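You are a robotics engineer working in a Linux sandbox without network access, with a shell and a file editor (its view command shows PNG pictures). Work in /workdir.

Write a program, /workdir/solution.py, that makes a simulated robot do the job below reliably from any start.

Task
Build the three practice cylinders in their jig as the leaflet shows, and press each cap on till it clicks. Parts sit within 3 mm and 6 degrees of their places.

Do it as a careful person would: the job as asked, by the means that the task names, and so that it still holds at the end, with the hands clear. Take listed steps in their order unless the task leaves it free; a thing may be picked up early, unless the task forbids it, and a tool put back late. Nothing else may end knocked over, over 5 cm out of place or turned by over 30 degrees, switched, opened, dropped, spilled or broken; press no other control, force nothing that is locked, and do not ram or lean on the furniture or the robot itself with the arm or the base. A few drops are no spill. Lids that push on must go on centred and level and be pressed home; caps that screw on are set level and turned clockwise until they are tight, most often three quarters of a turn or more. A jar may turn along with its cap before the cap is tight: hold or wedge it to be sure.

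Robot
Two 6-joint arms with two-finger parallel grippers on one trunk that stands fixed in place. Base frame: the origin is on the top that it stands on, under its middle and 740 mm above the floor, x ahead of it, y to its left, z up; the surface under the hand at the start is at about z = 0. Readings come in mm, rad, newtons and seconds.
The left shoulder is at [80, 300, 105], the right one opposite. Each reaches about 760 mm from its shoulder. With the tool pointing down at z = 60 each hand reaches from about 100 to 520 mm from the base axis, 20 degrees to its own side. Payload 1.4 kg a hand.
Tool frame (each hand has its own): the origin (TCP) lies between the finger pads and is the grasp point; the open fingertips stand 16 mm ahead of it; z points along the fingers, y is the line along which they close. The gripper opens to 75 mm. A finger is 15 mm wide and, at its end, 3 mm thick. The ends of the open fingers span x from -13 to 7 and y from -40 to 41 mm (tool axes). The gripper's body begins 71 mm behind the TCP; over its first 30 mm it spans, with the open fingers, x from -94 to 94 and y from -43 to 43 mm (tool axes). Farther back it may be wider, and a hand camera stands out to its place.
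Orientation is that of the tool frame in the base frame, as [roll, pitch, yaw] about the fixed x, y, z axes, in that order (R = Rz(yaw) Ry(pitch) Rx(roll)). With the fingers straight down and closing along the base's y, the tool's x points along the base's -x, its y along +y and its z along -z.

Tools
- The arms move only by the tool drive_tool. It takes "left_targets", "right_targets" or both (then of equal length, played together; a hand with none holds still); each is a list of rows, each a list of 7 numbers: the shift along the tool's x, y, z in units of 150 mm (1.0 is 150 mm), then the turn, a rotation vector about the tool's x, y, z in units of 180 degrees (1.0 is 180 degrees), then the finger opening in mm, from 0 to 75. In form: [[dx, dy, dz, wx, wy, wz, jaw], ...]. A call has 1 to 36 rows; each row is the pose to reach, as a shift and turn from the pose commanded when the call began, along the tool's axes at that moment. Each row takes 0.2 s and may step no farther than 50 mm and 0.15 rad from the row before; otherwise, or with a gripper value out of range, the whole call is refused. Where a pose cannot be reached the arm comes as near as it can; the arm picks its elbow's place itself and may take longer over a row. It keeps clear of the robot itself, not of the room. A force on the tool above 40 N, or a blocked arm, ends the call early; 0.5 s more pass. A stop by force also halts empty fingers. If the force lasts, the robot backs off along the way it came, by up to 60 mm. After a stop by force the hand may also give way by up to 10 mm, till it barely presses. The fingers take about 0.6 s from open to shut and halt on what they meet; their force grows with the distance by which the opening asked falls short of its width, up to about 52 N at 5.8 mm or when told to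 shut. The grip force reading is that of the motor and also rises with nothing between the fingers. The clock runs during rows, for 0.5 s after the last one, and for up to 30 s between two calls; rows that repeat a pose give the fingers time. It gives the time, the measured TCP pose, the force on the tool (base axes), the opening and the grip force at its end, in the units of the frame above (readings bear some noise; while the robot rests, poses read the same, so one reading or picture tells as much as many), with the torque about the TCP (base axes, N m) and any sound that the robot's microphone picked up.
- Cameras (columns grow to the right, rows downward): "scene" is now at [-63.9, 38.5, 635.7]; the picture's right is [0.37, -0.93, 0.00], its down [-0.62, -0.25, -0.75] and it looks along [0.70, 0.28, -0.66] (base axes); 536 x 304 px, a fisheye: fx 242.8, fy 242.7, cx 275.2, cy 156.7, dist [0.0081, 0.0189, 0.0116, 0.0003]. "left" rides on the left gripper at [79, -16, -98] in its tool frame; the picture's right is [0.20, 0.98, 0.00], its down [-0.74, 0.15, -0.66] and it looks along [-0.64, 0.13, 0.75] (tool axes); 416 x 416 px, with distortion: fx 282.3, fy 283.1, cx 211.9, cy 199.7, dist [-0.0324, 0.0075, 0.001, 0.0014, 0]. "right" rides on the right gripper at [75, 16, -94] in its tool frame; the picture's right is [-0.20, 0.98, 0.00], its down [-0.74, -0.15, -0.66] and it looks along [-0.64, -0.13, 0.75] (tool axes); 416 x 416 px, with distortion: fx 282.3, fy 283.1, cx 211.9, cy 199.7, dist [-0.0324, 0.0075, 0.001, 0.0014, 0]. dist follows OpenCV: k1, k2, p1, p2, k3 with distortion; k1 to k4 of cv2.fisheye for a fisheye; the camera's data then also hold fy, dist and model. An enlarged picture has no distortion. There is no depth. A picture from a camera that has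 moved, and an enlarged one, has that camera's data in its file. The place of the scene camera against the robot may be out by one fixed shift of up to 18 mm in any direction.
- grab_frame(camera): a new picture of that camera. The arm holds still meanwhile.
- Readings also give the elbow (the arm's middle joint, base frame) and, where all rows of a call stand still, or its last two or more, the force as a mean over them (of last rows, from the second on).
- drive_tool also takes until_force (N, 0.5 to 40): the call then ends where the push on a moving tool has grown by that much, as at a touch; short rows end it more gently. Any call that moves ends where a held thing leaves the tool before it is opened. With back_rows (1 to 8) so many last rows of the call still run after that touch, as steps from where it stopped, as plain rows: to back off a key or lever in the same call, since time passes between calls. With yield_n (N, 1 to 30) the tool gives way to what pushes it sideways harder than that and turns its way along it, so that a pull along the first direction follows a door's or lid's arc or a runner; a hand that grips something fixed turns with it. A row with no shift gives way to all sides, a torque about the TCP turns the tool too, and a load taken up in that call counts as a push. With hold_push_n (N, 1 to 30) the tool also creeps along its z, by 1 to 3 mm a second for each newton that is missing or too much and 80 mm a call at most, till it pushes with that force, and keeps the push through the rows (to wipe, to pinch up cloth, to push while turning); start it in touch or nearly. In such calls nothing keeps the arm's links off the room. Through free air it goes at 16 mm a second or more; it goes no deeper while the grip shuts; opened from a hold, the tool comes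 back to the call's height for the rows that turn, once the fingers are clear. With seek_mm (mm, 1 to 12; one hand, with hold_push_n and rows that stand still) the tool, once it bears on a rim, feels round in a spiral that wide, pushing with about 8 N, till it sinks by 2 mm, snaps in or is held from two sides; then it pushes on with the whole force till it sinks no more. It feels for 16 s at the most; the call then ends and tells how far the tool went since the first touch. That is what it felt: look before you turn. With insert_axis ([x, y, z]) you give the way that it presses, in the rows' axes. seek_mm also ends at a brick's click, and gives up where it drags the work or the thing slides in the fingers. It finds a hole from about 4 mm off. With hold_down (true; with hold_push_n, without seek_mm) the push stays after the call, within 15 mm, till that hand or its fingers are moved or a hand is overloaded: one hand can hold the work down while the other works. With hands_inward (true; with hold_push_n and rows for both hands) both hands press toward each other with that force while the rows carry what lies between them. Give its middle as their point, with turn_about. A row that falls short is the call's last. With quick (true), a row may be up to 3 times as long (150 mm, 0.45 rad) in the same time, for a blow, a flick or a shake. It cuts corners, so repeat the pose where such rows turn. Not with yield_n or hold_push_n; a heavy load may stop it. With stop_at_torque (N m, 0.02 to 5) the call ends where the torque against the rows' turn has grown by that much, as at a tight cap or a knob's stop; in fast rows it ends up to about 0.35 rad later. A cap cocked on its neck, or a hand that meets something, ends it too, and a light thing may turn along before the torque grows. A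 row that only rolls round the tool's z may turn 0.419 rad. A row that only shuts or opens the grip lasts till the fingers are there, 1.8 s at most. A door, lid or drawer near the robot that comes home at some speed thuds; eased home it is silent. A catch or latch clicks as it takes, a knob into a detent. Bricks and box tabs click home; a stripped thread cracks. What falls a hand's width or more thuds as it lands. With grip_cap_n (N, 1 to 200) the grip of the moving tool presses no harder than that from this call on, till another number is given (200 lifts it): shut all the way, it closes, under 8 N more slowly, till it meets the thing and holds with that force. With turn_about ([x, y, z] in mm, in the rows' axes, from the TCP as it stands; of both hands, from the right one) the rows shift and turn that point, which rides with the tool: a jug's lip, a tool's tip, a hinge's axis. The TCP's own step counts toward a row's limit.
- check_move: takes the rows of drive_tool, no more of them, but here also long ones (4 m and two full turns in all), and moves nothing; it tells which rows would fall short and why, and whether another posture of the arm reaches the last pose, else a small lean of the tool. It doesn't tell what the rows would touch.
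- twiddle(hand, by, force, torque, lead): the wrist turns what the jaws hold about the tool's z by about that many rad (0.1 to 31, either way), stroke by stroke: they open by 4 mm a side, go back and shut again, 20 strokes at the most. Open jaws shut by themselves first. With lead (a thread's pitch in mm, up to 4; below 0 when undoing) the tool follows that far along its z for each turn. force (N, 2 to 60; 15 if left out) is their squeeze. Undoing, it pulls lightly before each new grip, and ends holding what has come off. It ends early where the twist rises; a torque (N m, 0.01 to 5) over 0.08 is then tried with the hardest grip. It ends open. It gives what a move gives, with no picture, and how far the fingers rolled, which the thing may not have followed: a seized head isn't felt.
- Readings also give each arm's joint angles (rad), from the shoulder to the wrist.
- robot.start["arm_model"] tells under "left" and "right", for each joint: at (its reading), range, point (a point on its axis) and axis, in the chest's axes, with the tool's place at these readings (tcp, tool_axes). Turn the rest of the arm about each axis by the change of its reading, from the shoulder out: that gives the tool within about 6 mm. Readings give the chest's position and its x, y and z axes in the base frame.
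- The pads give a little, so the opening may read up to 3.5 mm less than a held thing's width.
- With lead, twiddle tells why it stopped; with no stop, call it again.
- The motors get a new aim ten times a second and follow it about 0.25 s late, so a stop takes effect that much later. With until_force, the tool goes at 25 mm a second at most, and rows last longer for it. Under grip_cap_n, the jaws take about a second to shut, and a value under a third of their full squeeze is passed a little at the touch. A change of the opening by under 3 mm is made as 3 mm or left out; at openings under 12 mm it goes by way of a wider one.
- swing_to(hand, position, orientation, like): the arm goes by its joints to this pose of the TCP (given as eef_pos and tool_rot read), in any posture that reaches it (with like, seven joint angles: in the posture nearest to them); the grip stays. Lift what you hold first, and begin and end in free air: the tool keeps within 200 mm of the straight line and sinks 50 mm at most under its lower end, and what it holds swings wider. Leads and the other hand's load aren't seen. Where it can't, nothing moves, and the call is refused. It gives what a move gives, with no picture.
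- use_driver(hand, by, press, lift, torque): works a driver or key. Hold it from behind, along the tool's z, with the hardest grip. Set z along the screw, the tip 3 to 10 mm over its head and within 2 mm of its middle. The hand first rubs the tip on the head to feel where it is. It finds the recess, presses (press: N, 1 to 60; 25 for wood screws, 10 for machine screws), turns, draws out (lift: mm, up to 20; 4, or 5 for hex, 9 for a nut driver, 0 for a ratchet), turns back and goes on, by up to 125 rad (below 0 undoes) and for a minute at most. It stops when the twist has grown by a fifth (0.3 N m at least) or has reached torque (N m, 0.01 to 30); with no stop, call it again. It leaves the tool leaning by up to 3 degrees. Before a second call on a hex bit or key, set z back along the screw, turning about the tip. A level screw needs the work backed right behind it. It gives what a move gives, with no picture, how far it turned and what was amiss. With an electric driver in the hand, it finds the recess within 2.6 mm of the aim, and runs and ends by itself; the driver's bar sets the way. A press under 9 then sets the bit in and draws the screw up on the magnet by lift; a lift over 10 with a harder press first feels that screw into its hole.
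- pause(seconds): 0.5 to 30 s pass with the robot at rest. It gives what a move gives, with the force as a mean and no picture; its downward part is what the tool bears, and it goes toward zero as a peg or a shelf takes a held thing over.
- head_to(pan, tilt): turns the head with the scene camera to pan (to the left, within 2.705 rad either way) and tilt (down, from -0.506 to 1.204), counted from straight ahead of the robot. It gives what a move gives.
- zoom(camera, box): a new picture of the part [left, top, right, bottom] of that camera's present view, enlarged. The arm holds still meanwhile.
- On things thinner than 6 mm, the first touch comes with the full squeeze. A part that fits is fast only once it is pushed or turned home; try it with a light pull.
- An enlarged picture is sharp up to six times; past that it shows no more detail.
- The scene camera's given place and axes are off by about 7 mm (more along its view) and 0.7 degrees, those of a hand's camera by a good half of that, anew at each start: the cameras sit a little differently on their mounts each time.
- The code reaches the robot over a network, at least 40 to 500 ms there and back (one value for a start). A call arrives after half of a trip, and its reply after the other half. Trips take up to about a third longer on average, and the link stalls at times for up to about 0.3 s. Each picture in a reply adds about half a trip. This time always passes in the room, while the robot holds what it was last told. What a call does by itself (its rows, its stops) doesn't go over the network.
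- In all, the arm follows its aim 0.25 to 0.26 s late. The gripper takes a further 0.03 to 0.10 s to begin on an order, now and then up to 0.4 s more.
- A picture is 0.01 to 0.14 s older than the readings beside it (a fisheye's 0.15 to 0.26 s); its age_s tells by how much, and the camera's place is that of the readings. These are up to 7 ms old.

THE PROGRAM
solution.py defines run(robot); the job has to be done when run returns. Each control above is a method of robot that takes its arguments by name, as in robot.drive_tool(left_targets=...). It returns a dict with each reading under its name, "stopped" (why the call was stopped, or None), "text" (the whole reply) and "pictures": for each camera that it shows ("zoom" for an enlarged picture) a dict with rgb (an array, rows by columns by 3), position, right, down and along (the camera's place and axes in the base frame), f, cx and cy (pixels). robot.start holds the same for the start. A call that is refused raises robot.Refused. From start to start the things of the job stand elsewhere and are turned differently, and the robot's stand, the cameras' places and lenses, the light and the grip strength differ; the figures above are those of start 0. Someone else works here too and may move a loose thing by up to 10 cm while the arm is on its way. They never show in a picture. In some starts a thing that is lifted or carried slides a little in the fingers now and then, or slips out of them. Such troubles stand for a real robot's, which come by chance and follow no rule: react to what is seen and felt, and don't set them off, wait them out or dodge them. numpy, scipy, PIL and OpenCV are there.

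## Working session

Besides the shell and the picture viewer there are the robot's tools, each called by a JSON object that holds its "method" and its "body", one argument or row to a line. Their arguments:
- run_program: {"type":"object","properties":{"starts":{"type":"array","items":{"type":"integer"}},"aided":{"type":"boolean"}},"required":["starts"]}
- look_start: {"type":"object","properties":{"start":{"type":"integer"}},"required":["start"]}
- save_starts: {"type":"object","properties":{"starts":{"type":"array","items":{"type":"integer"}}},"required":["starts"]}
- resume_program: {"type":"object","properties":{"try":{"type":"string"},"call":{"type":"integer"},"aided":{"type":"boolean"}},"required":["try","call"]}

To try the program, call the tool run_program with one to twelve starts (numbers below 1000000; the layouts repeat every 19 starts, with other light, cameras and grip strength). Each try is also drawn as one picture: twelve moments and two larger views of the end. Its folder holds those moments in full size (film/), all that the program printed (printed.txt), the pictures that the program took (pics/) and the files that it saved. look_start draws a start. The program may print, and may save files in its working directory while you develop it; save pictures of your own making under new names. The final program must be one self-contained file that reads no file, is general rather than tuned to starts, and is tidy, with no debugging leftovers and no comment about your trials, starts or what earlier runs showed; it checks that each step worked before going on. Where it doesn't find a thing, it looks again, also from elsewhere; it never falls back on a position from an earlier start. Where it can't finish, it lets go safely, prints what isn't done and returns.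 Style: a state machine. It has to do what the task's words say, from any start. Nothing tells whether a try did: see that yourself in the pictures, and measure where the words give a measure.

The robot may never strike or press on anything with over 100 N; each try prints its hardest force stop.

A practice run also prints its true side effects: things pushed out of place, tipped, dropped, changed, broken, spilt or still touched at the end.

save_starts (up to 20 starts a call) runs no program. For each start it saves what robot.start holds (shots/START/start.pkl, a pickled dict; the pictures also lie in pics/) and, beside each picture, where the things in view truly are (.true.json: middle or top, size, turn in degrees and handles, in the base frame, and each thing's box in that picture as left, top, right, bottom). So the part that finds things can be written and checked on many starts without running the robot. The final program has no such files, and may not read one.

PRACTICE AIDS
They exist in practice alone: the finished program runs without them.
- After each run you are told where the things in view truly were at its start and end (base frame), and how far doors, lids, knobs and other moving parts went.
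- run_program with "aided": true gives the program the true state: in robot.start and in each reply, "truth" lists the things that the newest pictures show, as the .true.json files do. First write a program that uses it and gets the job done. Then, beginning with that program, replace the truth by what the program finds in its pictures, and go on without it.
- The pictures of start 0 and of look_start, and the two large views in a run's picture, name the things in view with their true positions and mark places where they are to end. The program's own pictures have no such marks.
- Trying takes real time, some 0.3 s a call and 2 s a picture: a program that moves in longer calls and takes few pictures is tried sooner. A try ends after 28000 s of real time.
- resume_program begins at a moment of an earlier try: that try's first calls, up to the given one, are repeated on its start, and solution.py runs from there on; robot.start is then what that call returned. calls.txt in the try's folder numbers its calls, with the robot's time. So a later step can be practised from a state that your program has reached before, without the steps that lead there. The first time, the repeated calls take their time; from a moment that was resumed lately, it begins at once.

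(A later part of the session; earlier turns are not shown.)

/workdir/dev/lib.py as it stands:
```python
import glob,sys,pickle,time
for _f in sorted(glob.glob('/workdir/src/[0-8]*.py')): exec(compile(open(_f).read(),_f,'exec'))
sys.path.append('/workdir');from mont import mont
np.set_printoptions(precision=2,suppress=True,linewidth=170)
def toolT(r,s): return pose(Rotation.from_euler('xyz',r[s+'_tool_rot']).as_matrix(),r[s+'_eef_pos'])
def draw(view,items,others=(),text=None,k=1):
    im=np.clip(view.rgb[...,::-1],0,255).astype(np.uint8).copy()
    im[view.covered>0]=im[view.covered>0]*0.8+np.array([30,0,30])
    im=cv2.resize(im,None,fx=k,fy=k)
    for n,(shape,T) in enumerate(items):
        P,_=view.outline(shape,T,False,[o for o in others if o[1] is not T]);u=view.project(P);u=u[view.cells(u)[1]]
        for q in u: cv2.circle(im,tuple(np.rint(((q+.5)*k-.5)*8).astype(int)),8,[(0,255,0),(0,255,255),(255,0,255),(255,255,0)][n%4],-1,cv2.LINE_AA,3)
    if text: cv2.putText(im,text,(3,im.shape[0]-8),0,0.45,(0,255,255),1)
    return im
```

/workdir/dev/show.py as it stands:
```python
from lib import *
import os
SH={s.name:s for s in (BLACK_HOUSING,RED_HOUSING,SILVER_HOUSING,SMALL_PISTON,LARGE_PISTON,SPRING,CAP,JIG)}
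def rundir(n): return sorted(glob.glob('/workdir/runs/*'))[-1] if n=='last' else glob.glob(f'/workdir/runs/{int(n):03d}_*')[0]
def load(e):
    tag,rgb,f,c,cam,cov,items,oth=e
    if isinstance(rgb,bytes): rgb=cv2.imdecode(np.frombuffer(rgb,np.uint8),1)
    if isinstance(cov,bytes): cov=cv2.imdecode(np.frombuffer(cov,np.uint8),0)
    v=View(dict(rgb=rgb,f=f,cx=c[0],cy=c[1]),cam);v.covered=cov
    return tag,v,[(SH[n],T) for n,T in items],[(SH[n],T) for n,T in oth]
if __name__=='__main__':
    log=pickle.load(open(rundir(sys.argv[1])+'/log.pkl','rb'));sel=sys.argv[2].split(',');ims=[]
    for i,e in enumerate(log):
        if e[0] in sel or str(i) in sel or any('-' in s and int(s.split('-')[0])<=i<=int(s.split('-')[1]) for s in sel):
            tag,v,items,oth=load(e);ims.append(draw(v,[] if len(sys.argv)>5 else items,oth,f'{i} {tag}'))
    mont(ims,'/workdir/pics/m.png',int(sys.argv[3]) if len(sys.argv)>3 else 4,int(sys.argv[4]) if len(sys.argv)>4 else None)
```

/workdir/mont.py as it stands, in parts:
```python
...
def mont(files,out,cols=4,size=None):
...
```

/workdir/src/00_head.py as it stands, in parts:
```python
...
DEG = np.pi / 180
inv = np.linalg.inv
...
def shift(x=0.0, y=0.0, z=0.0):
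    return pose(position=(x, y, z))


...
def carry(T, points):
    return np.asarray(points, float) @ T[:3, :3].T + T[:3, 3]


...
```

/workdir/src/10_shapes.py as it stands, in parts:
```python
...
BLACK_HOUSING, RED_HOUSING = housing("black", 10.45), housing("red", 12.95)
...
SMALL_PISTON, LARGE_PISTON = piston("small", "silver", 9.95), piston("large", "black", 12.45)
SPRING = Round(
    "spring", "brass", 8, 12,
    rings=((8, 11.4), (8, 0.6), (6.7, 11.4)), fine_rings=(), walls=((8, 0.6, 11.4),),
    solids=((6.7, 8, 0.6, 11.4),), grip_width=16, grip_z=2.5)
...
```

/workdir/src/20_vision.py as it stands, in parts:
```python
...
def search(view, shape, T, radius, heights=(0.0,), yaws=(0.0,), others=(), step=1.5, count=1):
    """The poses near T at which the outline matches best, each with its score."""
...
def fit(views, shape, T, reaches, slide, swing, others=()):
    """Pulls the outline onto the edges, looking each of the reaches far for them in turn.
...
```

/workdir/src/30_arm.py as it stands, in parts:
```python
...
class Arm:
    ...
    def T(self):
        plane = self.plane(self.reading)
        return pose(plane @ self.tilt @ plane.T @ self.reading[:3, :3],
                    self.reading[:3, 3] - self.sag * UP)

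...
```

```bash
cd /workdir/dev; cat ../runs/008_start1/printed.txt | sed -n 1,200p | cut -c1-200; python3 show.py 8 before,in,after 6 300 x
```

```text
True [ 76.52 -19.61 -96.75]
True [ 77.88  12.25 -97.29]
===== black housing left [ 10.   -13.81   0.  ] 2.414621636149762
hover 0.71 0.89 [324.68 234.95  -0.83] [ 0.32 -0.11]
close 0.68 0.87 [325.81 235.48   0.42] [-0.22  0.06]
down [0.79 0.27 0.19] [ 1.5 -0.3  1.9] []
grip 38.9 60.0 [-3.2  0.2  0.1]
held 0.66 0.82 moved [-0.02  0.59 -0.77] [-0.13 -0.09  0.02] 38.9
  servo 0.93 [-3.22  7.54 13.67] [ 0.   -0.78]
  servo 0.92 [1.26 1.11 1.64] [ 0.1  -0.64]
  servo 0.93 [0.65 0.42 1.97] [ 0.2  -0.09]
  servo 0.93 [-0.6  -0.95  3.8 ] [-0.07  0.33]
  servo 0.93 [ 0.95 -1.8   4.68] [-0.27  0.4 ]
  servo 0.95 [-0.45  0.05  3.74] [-0.09  0.18]
  down 3 foot [-0.32  0.9   6.54] [-1.4  1.1 -0.3] 38.9 []
  down 6 foot [0.29 0.84 3.54] [ 0.8 -0.6  1.9] 38.9 []
  down 9 foot [0.4  0.13 0.94] [ 1.  -0.6  1.4] 38.9 []
  down 10.7 foot [ 0.31  0.44 -0.96] [ 2.1 -1.9  3.7] 38.9 []
open [] [ 1.3  0.6 -0.1]
after 0.82 [ 0.36 69.98  6.45] [-0.23  0.03]
   truth [([333.0, 30.0, 19.0], 0)]
===== red housing left [ 10.   -22.27   0.  ] 2.4146216361497577
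hover 0.81 0.98 [404.46 157.92  -0.74] [ 0.18 -0.17]
close 0.73 0.95 [405.15 158.94  -0.39] [ 0.11 -0.06]
down [ 0.72 -0.37 -1.36] [ 0.2 -0.1  1.7] []
grip 38.9 60.1 [-3.7  1.5  0.6]
held 0.67 0.93 moved [-0.81  0.16 -0.7 ] [ 0.2  -0.37 -0.03] 38.9
  servo 0.91 [-0.52  0.08 12.82] [ 0.41 -0.43]
  servo 0.91 [1.23 0.88 2.7 ] [ 0.3  -0.39]
  servo 0.92 [0.39 2.29 0.97] [ 0.17 -0.25]
  servo 0.91 [ 1.39 -0.64  4.28] [-0.25  0.23]
  servo 0.9 [-0.18  0.11  2.84] [-0.05  0.  ]
  down 3 foot [-0.18  0.21  5.74] [ 2.1 -2.4  0.4] 38.9 []
  down 6 foot [-0.29 -0.44  3.25] [ 3.5 -2.9  1. ] 38.9 []
  down 9 foot [ 0.41 -0.45  0.75] [0.  1.5 1.1] 38.9 []
  down 9.8 foot [ 0.52  0.25 -0.85] [-0.6 -0.6  1.3] 38.9 []
open [] [ 2.7 -2.7  0.7]
after 0.85 [0.31 0.08 6.4 ] [-0.13  0.11]
   truth [([332.0, -40.0, 19.0], 0)]
===== small piston left [ 10.   -27.74   0.  ] 0.014621636149762005
hover 0.73 0.89 [286.01 181.09  -0.22] [-0.06 -0.14]
close 0.7 0.89 [285.59 180.21  -0.2 ] [-0.2 -0. ]
down [-0.06 -1.    0.64] [0.7 0.8 2.2] []
grip 8.5 59.9 [-1.6  0.1  1. ]
held 0.66 0.92 moved [-0.37 -0.96 -0.01] [-0.13 -0.5   0.03] 8.5
  servo 0.94 [-2.72 -1.53 16.58] [-0.07 -0.18]
  servo 0.94 [0.9  1.48 2.02] [-0.11  0.06]
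  servo 0.95 [2.2  0.13 4.2 ] [-0.37  0.27]
  servo 0.94 [ 0.06 -1.05  3.2 ] [ 0.13 -0.04]
  servo 0.93 [-0.76  0.55  2.08] [ 0.3  -0.37]
  servo 0.92 [-0.06  0.67  2.66] [ 0.25 -0.12]
  down 3 foot [-0.96  0.92 19.37] [ 2.8 -2.8  1.5] 8.5 []
  down 6 foot [-0.66  0.78 16.97] [-0.8  1.  -0.5] 8.5 []
  down 9 foot [-0.15  0.09 15.17] [0.4 0.  1.8] 8.5 []
  down 19.1 foot [-0.66  0.72  4.58] [-0.7  0.1  0.8] 8.5 []
  down 22.1 foot [-0.23  0.99  1.57] [ 0.2 -0.6  1.7] 8.5 []
  down 24.1 foot [-0.28  1.03 -0.53] [-1.5  1.3  2.2] 8.5 []
open [] [-3.2  3.5 -0.4]
after 0.98 [-0.84 70.59 10.85] [-0.55  0.1 ]
   truth [([332.0, 31.0, 28.0], 0)]
===== large piston left [ 10.   -29.05   0.  ] 0.014621636149762005
hover 0.8 0.93 [425.7   95.03   0.29] [-0.27  0.09]
close 0.75 0.95 [426.74  96.22  -0.44] [-0.11  0.03]
down [ 1.18 -0.77  0.29] [-3.2  1.3  0.2] []
grip 8.5 60.3 [-2.8  0.7  0.7]
held 0.73 0.92 moved [ 0.2  -0.49 -0.28] [-0.24  0.59  0.04] 8.5
  servo 0.93 [-1.26  1.13 11.41] [ 0.09 -0.42]
  servo 0.94 [ 1.39 -0.08  3.43] [-0.28  0.01]
  servo 0.93 [ 1.76 -0.67  4.7 ] [-0.39  0.29]
  servo 0.93 [0.2  0.24 4.07] [ 0.01 -0.15]
  down 3 foot [-0.28  1.83 17.97] [ 3.9 -4.4  2.2] 8.5 []
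  down 6 foot [-0.42  0.55 14.47] [ 2.7 -2.7  0.8] 8.5 []
  down 9 foot [ 0.17  1.   10.07] [ 4.  -4.8  0.9] 8.5 []
  down 19.1 foot [-0.34  0.81  1.87] [ 1.4 -1.7  1.3] 8.5 []
  down 22.1 foot [0.17 1.1  0.07] [-1.5  1.7 -1.1] 8.5 []
  down 24.1 foot [ 0.47  1.32 -0.43] [ 2.2 -3.1  6. ] 8.5 []
open [] [ 0.4 -0.2 -1.3]
after 0.96 [-0.29  0.62 10.32] [-0.54 -0.07]
   truth [([332.0, -39.0, 28.0], 0)]
===== spring left [10.    0.92  0.  ] 0.32304677368380447
hover 0.85 0.89 [383.67 -11.22  -4.5 ] [-0.13  0.1 ]
close 0.79 0.96 [385.47 -10.61   0.42] [ 0.63 -0.48]
down [-0.   -0.72  2.05] [ 2.  -3.   6.8] []
grip 14.6 60.5 [-0.9  1.9  2.1]
held 0.69 0.97 moved [0.1  0.27 0.44] [ 0.98  0.42 -0.17] 14.6
  servo 0.96 [-0.41  0.37 12.04] [0.37 0.1 ]
  servo 0.95 [-1.27 -0.82  2.92] [0.28 0.25]
  servo 0.96 [-0.64 -0.36  2.55] [0.13 0.2 ]
  servo 0.96 [ 1.56 -0.63  3.98] [-0.35  0.01]
  servo 0.95 [-0.    0.89  2.78] [-0.04 -0.17]
  servo 0.94 [0.61 0.29 3.76] [-0.18  0.02]
  down 3 foot [-1.18  0.04 21.65] [ 0.2 -0.4  0.3] 14.6 []
  down 6 foot [-1.34 -0.06 18.46] [0.1 0.7 1.7] 14.6 []
  down 9 foot [-0.88  0.37 14.66] [-3.8  3.5 -1.3] 14.6 []
  down 19.7 foot [-0.49  0.36 11.36] [-1.2  2.2 16. ] 14.6 []
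  down 22.7 foot [-0.92  0.52 10.06] [ 1.  -0.6 20.4] 14.4 []
  down 24.7 foot [-0.82  0.32  9.86] [-0.8  0.  21.9] 14.4 []
open [] [ 0.6 -0.3  0.7]
after 0.65 [ 0.14 70.22 15.9 ] [ 0.71 -0.11]
   truth [([322.0, 28.0, 38.0], 90)]
===== spring right [5.   3.82 0.  ] 4.5655942068053115
hover 0.87 0.88 [379.63 -78.39  -2.49] [-0.16 -2.68]
close 0.78 0.86 [378.24 -79.92   0.57] [-0.51 -0.95]
down [-1.81 -0.67  1.52] [4.5 1.4 8.7] []
grip 14.7 60.5 [-3.1 -2.2  4.3]
held 0.7 0.97 moved [-0.23 -0.87  0.  ] [ 0.71  0.76 -0.05] 14.7
  servo 0.98 [ 3.13 -7.7   9.18] [0.62 1.8 ]
  servo 0.97 [ 2.55 -2.66  3.24] [-0.59  0.13]
  servo 0.97 [ 0.44 -0.24  4.34] [-0.01 -0.04]
  down 3 foot [-0.01 -0.14 20.63] [-0.1  0.3  2.1] 14.7 []
  down 6 foot [-0.52 -0.89 17.43] [1.7 1.1 1.4] 14.7 []
  down 9 foot [-0.31 -0.15 15.03] [0.1 0.  1.3] 14.7 []
  down 20.3 foot [-0.17  0.79  3.83] [-0.3 -1.3  1.8] 14.7 []
  down 23.3 foot [-0.06  0.24  0.63] [-0.2  0.4  1.1] 14.7 []
  down 25.3 foot [-0.06  0.59 -1.57] [0.1 0.  1.2] 14.7 []
open [] [-3.  -2.1 -1.1]
after 0.55 [-0.32  0.85 17.12] [-0.48 -0.38]
   truth [([334.0, -39.0, 21.0], 0)]
===== cap left [10.   -0.62  0.  ] 0.5671155316404508
hover 0.77 0.95 [262.91 -60.2    1.11] [-0.08  0.73]
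close 0.7 0.98 [262.99 -60.37   0.25] [-0.03  0.09]
down [ 0.29  0.6  -0.7 ] [-3.7  5.2 -0.1] []
grip 38.0 59.9 [ 0.  -1.1 -0.1]
held 0.65 0.94 moved [-0.46  1.17 -1.33] [ 0.06 -1.23 -0.01] 38.0
  servo 0.94 [-2.63  8.37 14.71] [-0.56  1.08]
  servo 0.96 [ 0.24 -0.1   3.94] [0.31 0.35]
  down 3 foot [ 0.14 -0.1  22.19] [0.  0.5 2.2] 38.0 []
  down 6 foot [-0.01 -0.36 19.49] [-2.2  0.3 -0.5] 38.0 []
  down 9 foot [ 0.45 -0.31 16.39] [ 2.7 -2.3  4.5] 38.0 []
  down 20.9 foot [ 1.04 -0.3  12.3 ] [ 2.4 -0.1 18.1] 38.0 []
  down 23.9 foot [ 1.67 -0.71 11.41] [ 0.8  2.  21.3] 38.0 []
  down 25.9 foot [ 5.63 -2.84  9.43] [ 2.2  2.3 19.1] 38.0 []
  down 28.9 foot [10.12 -3.44  4.56] [ 4.3  1.1 19.9] 37.8 []
  down 31.9 foot [ 9.86 -2.92  3.67] [ 2.4  1.9 21.9] 37.8 []
  down 35.9 foot [ 8.81 -2.28  1.56] [ 1.2  3.5 25. ] 37.8 []
open [] [-0.3  1.3  1.8]
after 0.28 [ 1.09 69.92 28.15] [-2.47 -0.58]
   truth [([346.0, 29.0, 42.0], 21)]
===== cap right [10.   25.79  0.  ] 0.014621636149762005
hover 0.83 0.99 [ 264.61 -198.39   -1.29] [0.25 0.78]
close 0.78 0.97 [ 264.46 -195.84   -0.99] [-0.01 -0.12]
down [-1.12 -0.33 -0.49] [-0.2 -0.7  1.4] []
grip 38.7 60.2 [-1.4 -1.3 -0.1]
held 0.74 0.99 moved [-0.55  0.08 -0.68] [ 0.44  0.15 -0.08] 38.7
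  servo 0.97 [ 2.75 -9.14 11.81] [0.24 0.89]
  servo 0.97 [ 1.01 -1.25  3.24] [-0.09  0.45]
  servo 0.97 [-1.29 -0.9   0.53] [0.06 0.22]
  servo 0.97 [1.78 1.81 6.67] [-0.46 -0.21]
  servo 0.97 [-1.37 -0.54  1.37] [ 0.65 -0.04]
  servo 0.97 [-0.03  0.31  4.26] [ 0.28 -0.16]
  down 3 foot [ 0.36  0.71 23.01] [0.4 0.3 0.7] 38.7 []
  down 6 foot [-0.13  0.41 19.61] [0.5 0.4 1.2] 38.7 []
  down 9 foot [-0.23  0.3  16.61] [-0.1 -0.2  1.7] 38.7 []
  down 21.2 foot [-0.24  0.9   4.31] [-0.6 -0.3  0.6] 38.7 []
  down 24.2 foot [0.   1.05 1.42] [ 0.1 -0.4  1.6] 38.7 []
  down 26.2 foot [ 0.5   1.12 -0.08] [0.6 0.1 3.4] 38.7 []
  down 29.2 foot [ 1.02  0.62 -0.99] [-1.4  0.4  7.8] 38.7 []
  down 32.2 foot [ 0.98  0.56 -1.5 ] [ 0.4  1.9 14.2] 38.7 []
  down 36.2 foot [ 0.67  0.1  -3.19] [ 1.1  1.5 19.8] 38.7 ['heard: snap']
open [] [ 0.1 -1.1  1.4]
after 0.96 [ 0.67  0.3  27.76] [ 0.03 -0.  ]
   truth [([333.0, -40.0, 34.0], 0)]
```

View /workdir/pics/m.png

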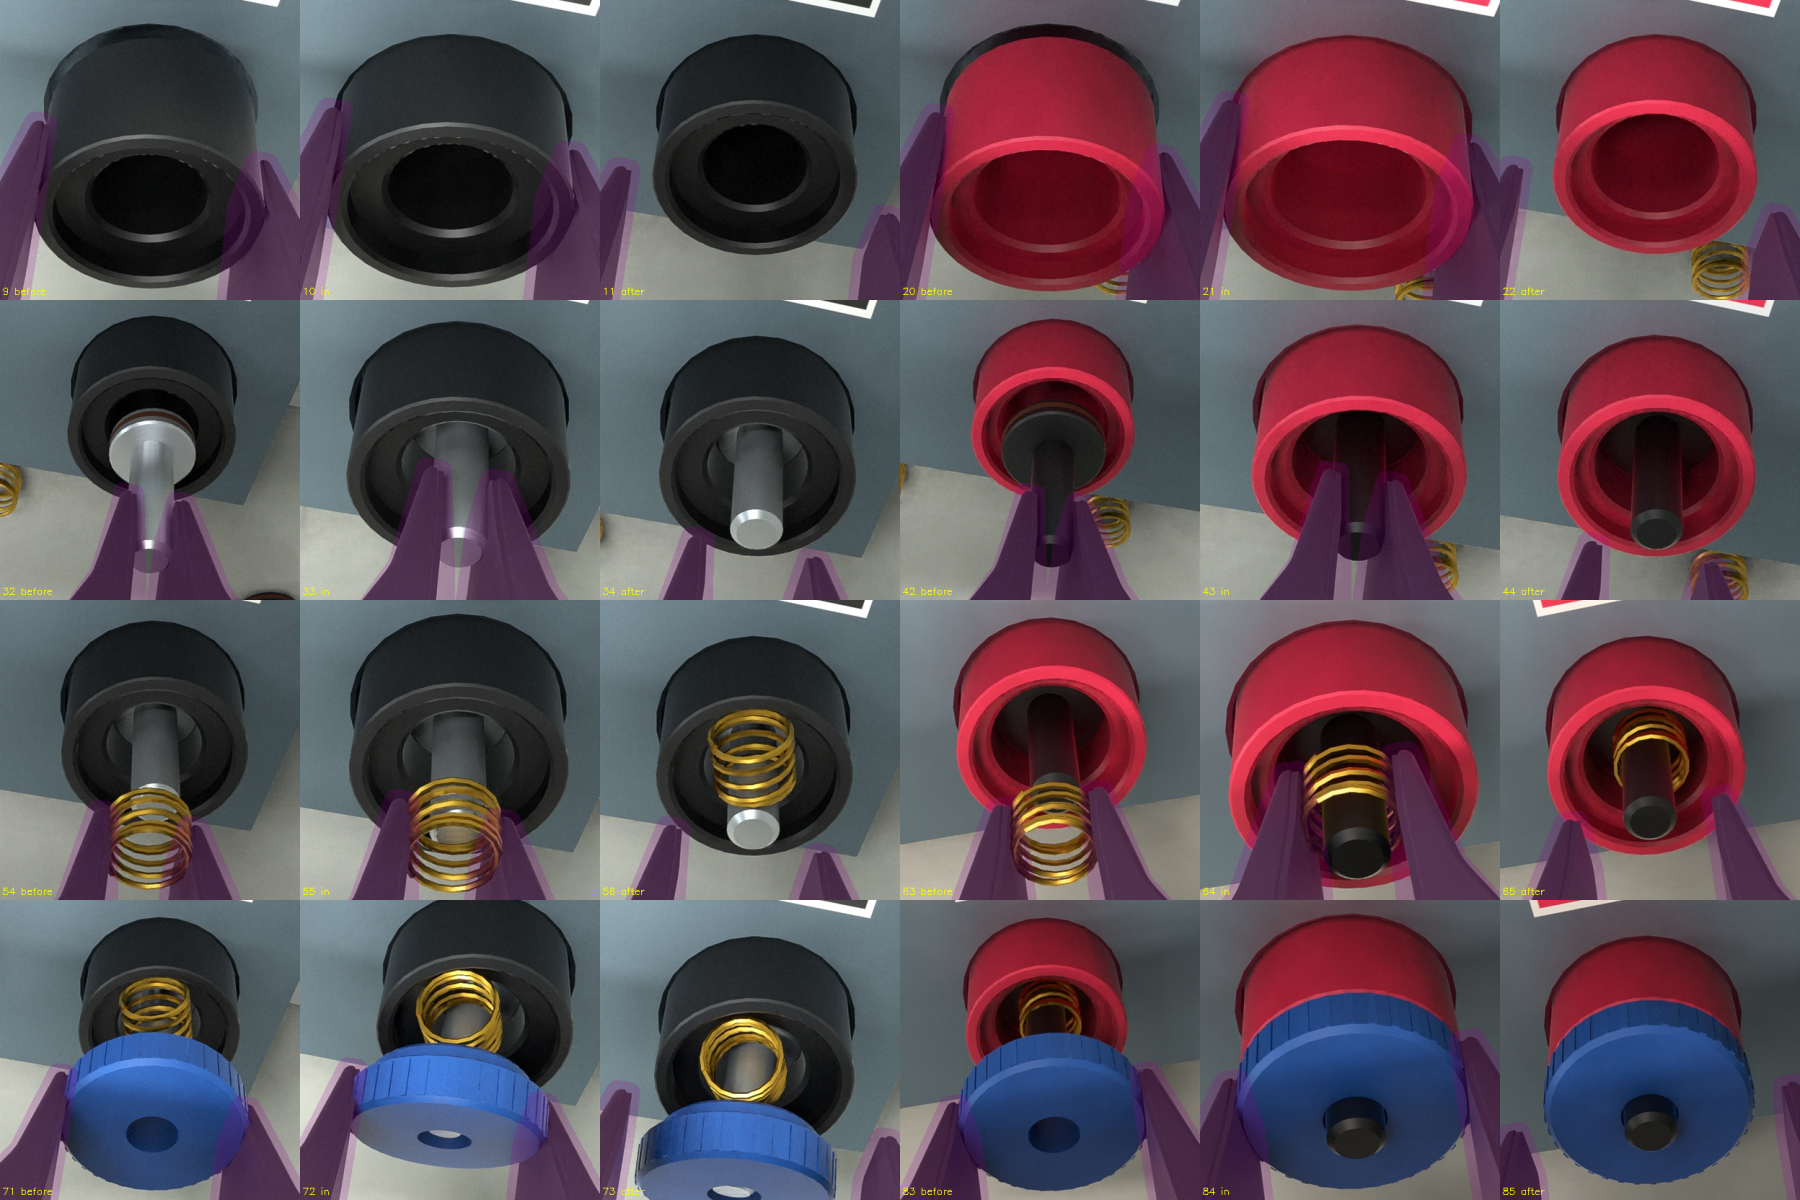

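```bash
cd /workdir/dev; cat > t_jam.py <<'E'
from show import *
log=pickle.load(open(rundir(8)+'/log.pkl','rb'))
ims=[]
for i in (47,54,55,56,63,64):
    tag,v,items,oth=load(log[i]);print(i,tag,[(s.name,T[:3,3]) for s,T in items])
    ims.append(draw(v,[],[],f'{i} {tag}',k=1.5))
mont(ims,'/workdir/pics/m.png',3,None)
E
python3 t_jam.py
```

```text
47 held [('spring', array([385.68, -10.31,  56.35]))]
54 before [('spring', array([331.8 ,  27.72,  51.65])), ('black housing', array([332.34,  28.14,   7.  ])), ('small piston', array([332.34,  28.14,  10.  ]))]
55 in [('spring', array([331.51,  28.45,  38.86]))]
56 after [('spring', array([332.76,  28.83,  15.9 ]))]
63 before [('spring', array([329.71, -33.54,  52.34])), ('red housing', array([329.27, -33.3 ,   7.  ])), ('large piston', array([329.27, -33.3 ,  10.  ]))]
64 in [('spring', array([329.22, -32.7 ,  27.43]))]
```

View /workdir/pics/m.png

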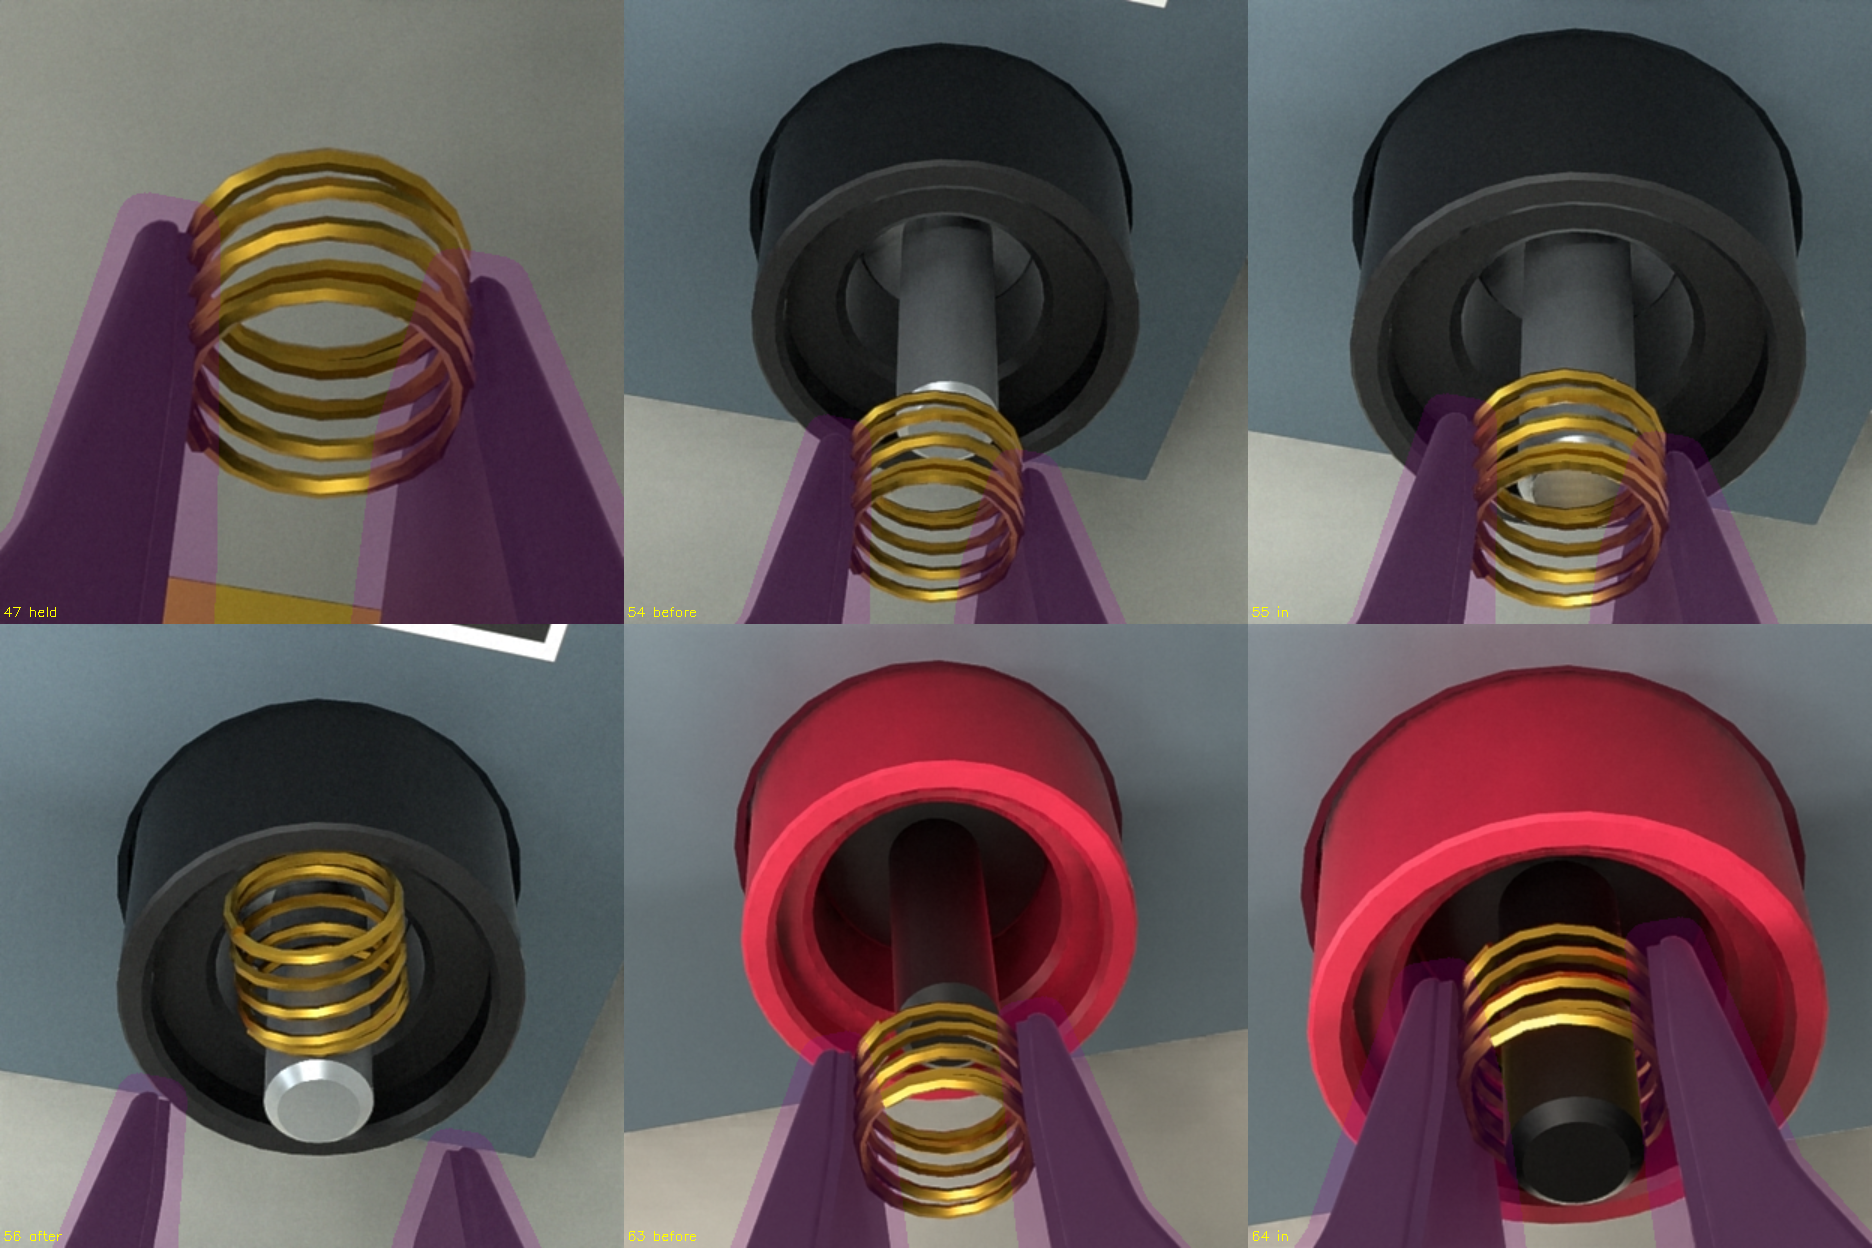

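```bash
cd /workdir/dev; cat > t_jam.py <<'E'
from show import *
log=pickle.load(open(rundir(8)+'/log.pkl','rb'))
ims=[]
for i,H,Pn,xy in ((54,BLACK_HOUSING,SMALL_PISTON,(332.3,28.1)),(55,BLACK_HOUSING,SMALL_PISTON,(332.3,28.1)),(63,RED_HOUSING,LARGE_PISTON,(329.3,-33.3)),(64,RED_HOUSING,LARGE_PISTON,(329.3,-33.3))):
    tag,v,items,oth=load(log[i]);S=items[0][1]
    o=[(SPRING,S)]
    sc,T=search(v,H,shift(*xy,6),10,heights=np.arange(-9,10,3),others=o,step=1)[0]
    f=fit([v],H,T,(1.5,1,.7,.5,.4),6,3*DEG,o)
    g=fit([v],SPRING,S,(1,.7,.5,.4),6,3*DEG)
    print(i,tag,'housing',f.T[:3,3],f.T[:2,2]/DEG,f.support,'spring',S[:3,3],g.T[:3,3],'rel',carry(inv(f.T),g.T[:3,3]),'eye',v.camera[:3,3]-S[:3,3])
    ims.append(draw(v,[(H,f.T),(SPRING,g.T),(Pn,f.T@shift(z=3))],[],f'{i} {tag}',k=2))
for i in (45,46,47,57,58,59):
    tag,v,items,oth=load(log[i]);ims.append(draw(v,items,[],f'{i} {tag}',k=2))
mont(ims[:4]+ims[6:7]+ims[9:],'/workdir/pics/m.png',3,640)
E
python3 t_jam.py
```

```text
54 before housing [332.97  28.59   6.44] [-0.21  0.26] 0.8068181818181818 spring [331.8   27.72  51.65] [331.94  27.76  51.54] rel [-0.85 -1.04 45.1 ] eye [-91.78 -20.74 105.22]
55 in housing [332.43  29.27   3.59] [0.12 0.04] 0.7901234567901234 spring [331.51  28.45  38.86] [332.15  28.51  39.02] rel [-0.35 -0.79 35.43] eye [-92.33 -20.29 104.83]
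63 before housing [329.96 -32.82   6.47] [-0.41  0.08] 0.9011627906976745 spring [329.71 -33.54  52.34] [330.3  -33.65  51.64] rel [ 0.66 -0.89 45.16] eye [-86.78  10.98 112.2 ]
64 in housing [329.53 -32.38   6.44] [-0.45  0.12] 0.8562091503267973 spring [329.22 -32.7   27.43] [330.27 -32.89  26.08] rel [ 0.9  -0.56 19.63] eye [-86.33  10.76 112.57]
```

View /workdir/pics/m.png

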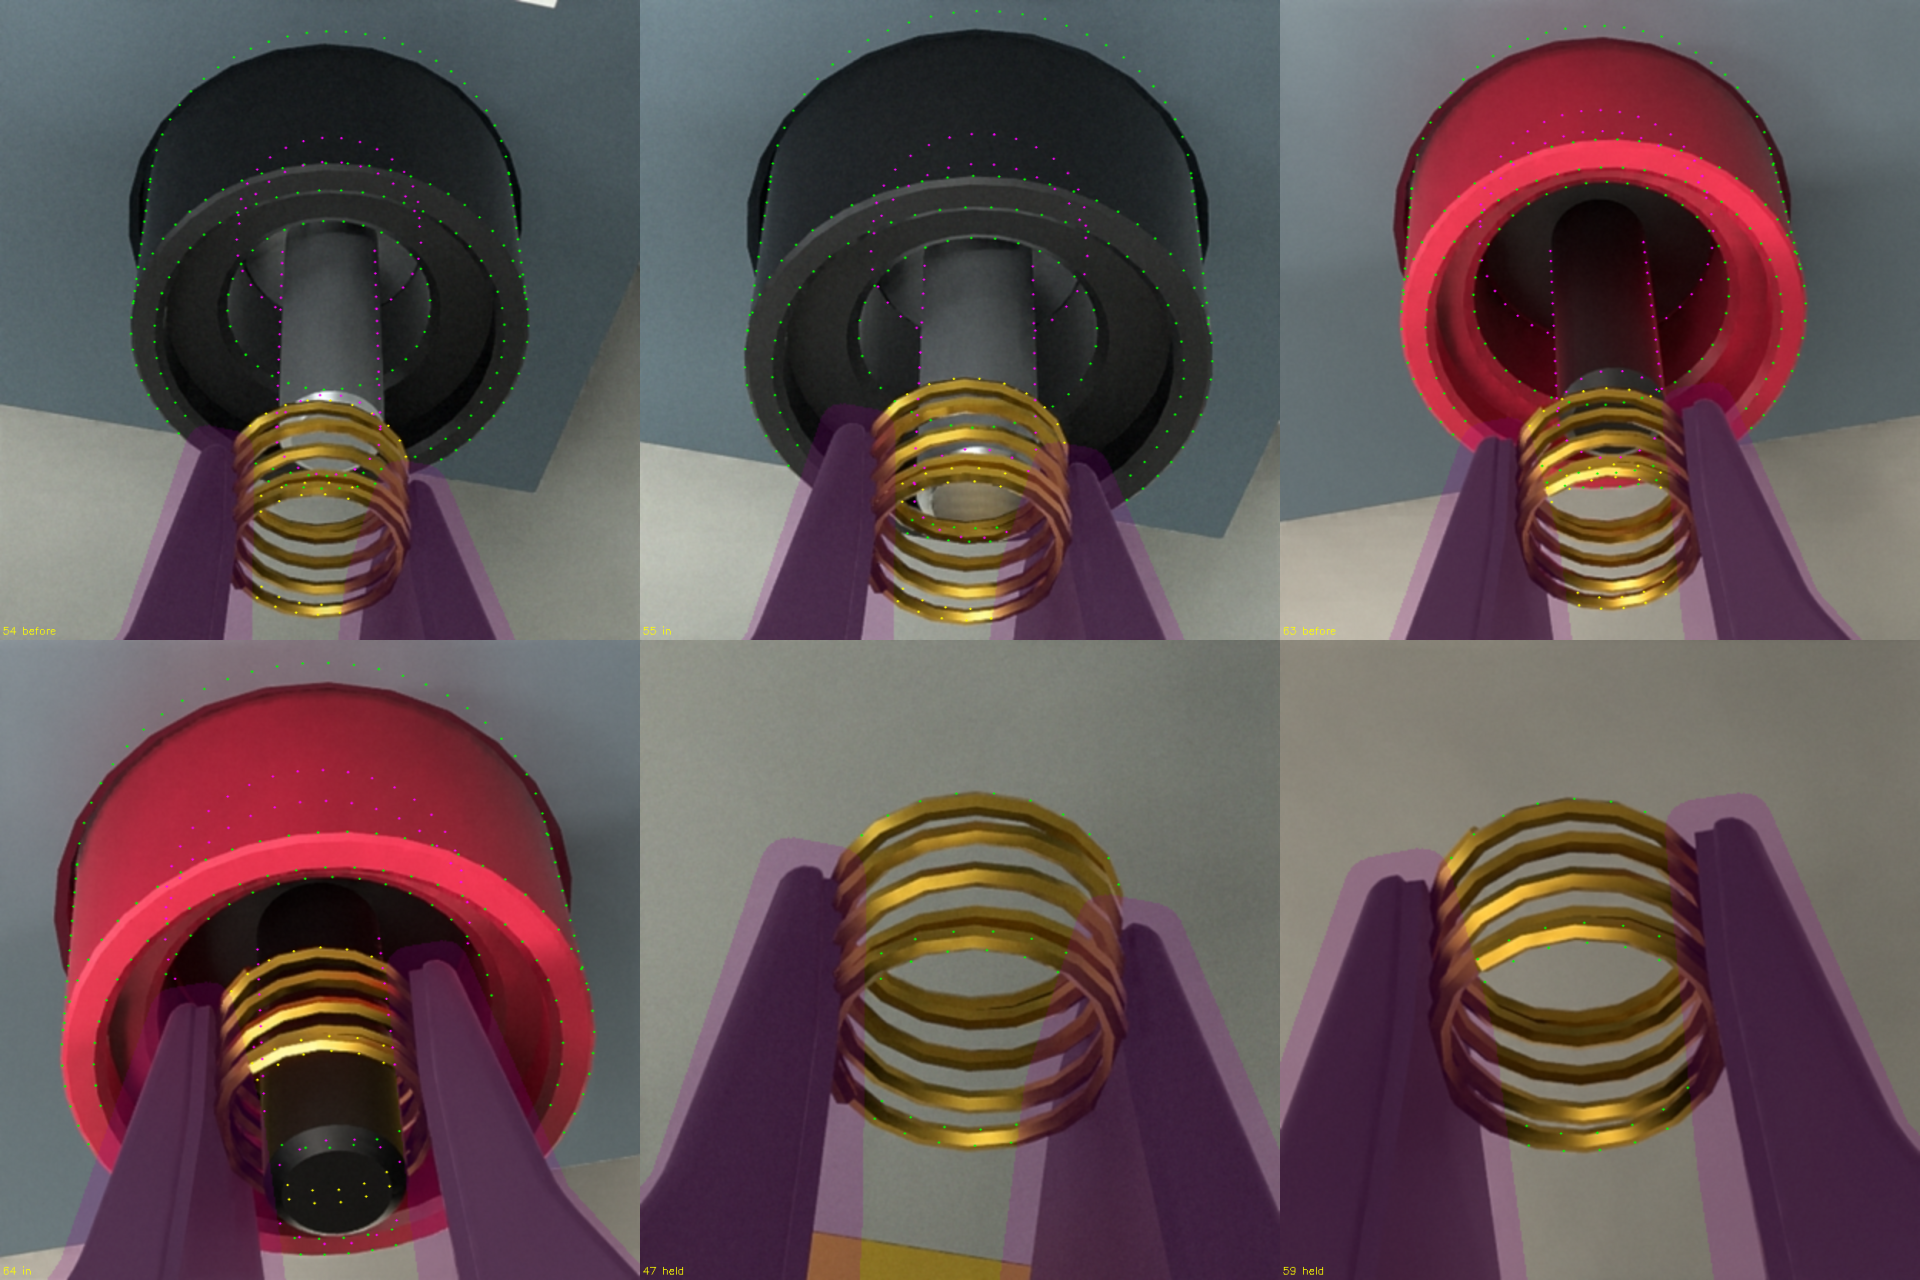

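```bash
cd /workdir/dev; cat > t_jam.py <<'E'
from show import *
log=pickle.load(open(rundir(8)+'/log.pkl','rb'))
ims=[]
for i in (46,47,58,59):
    tag,v,items,oth=load(log[i]);v.covered[:]=0;ims.append(draw(v,[],[],f'{i} {tag}',k=2)[100:740,100:740])
mont(ims,'/workdir/pics/m.png',2,900)
E
python3 t_jam.py
```

```text
(no output)
```

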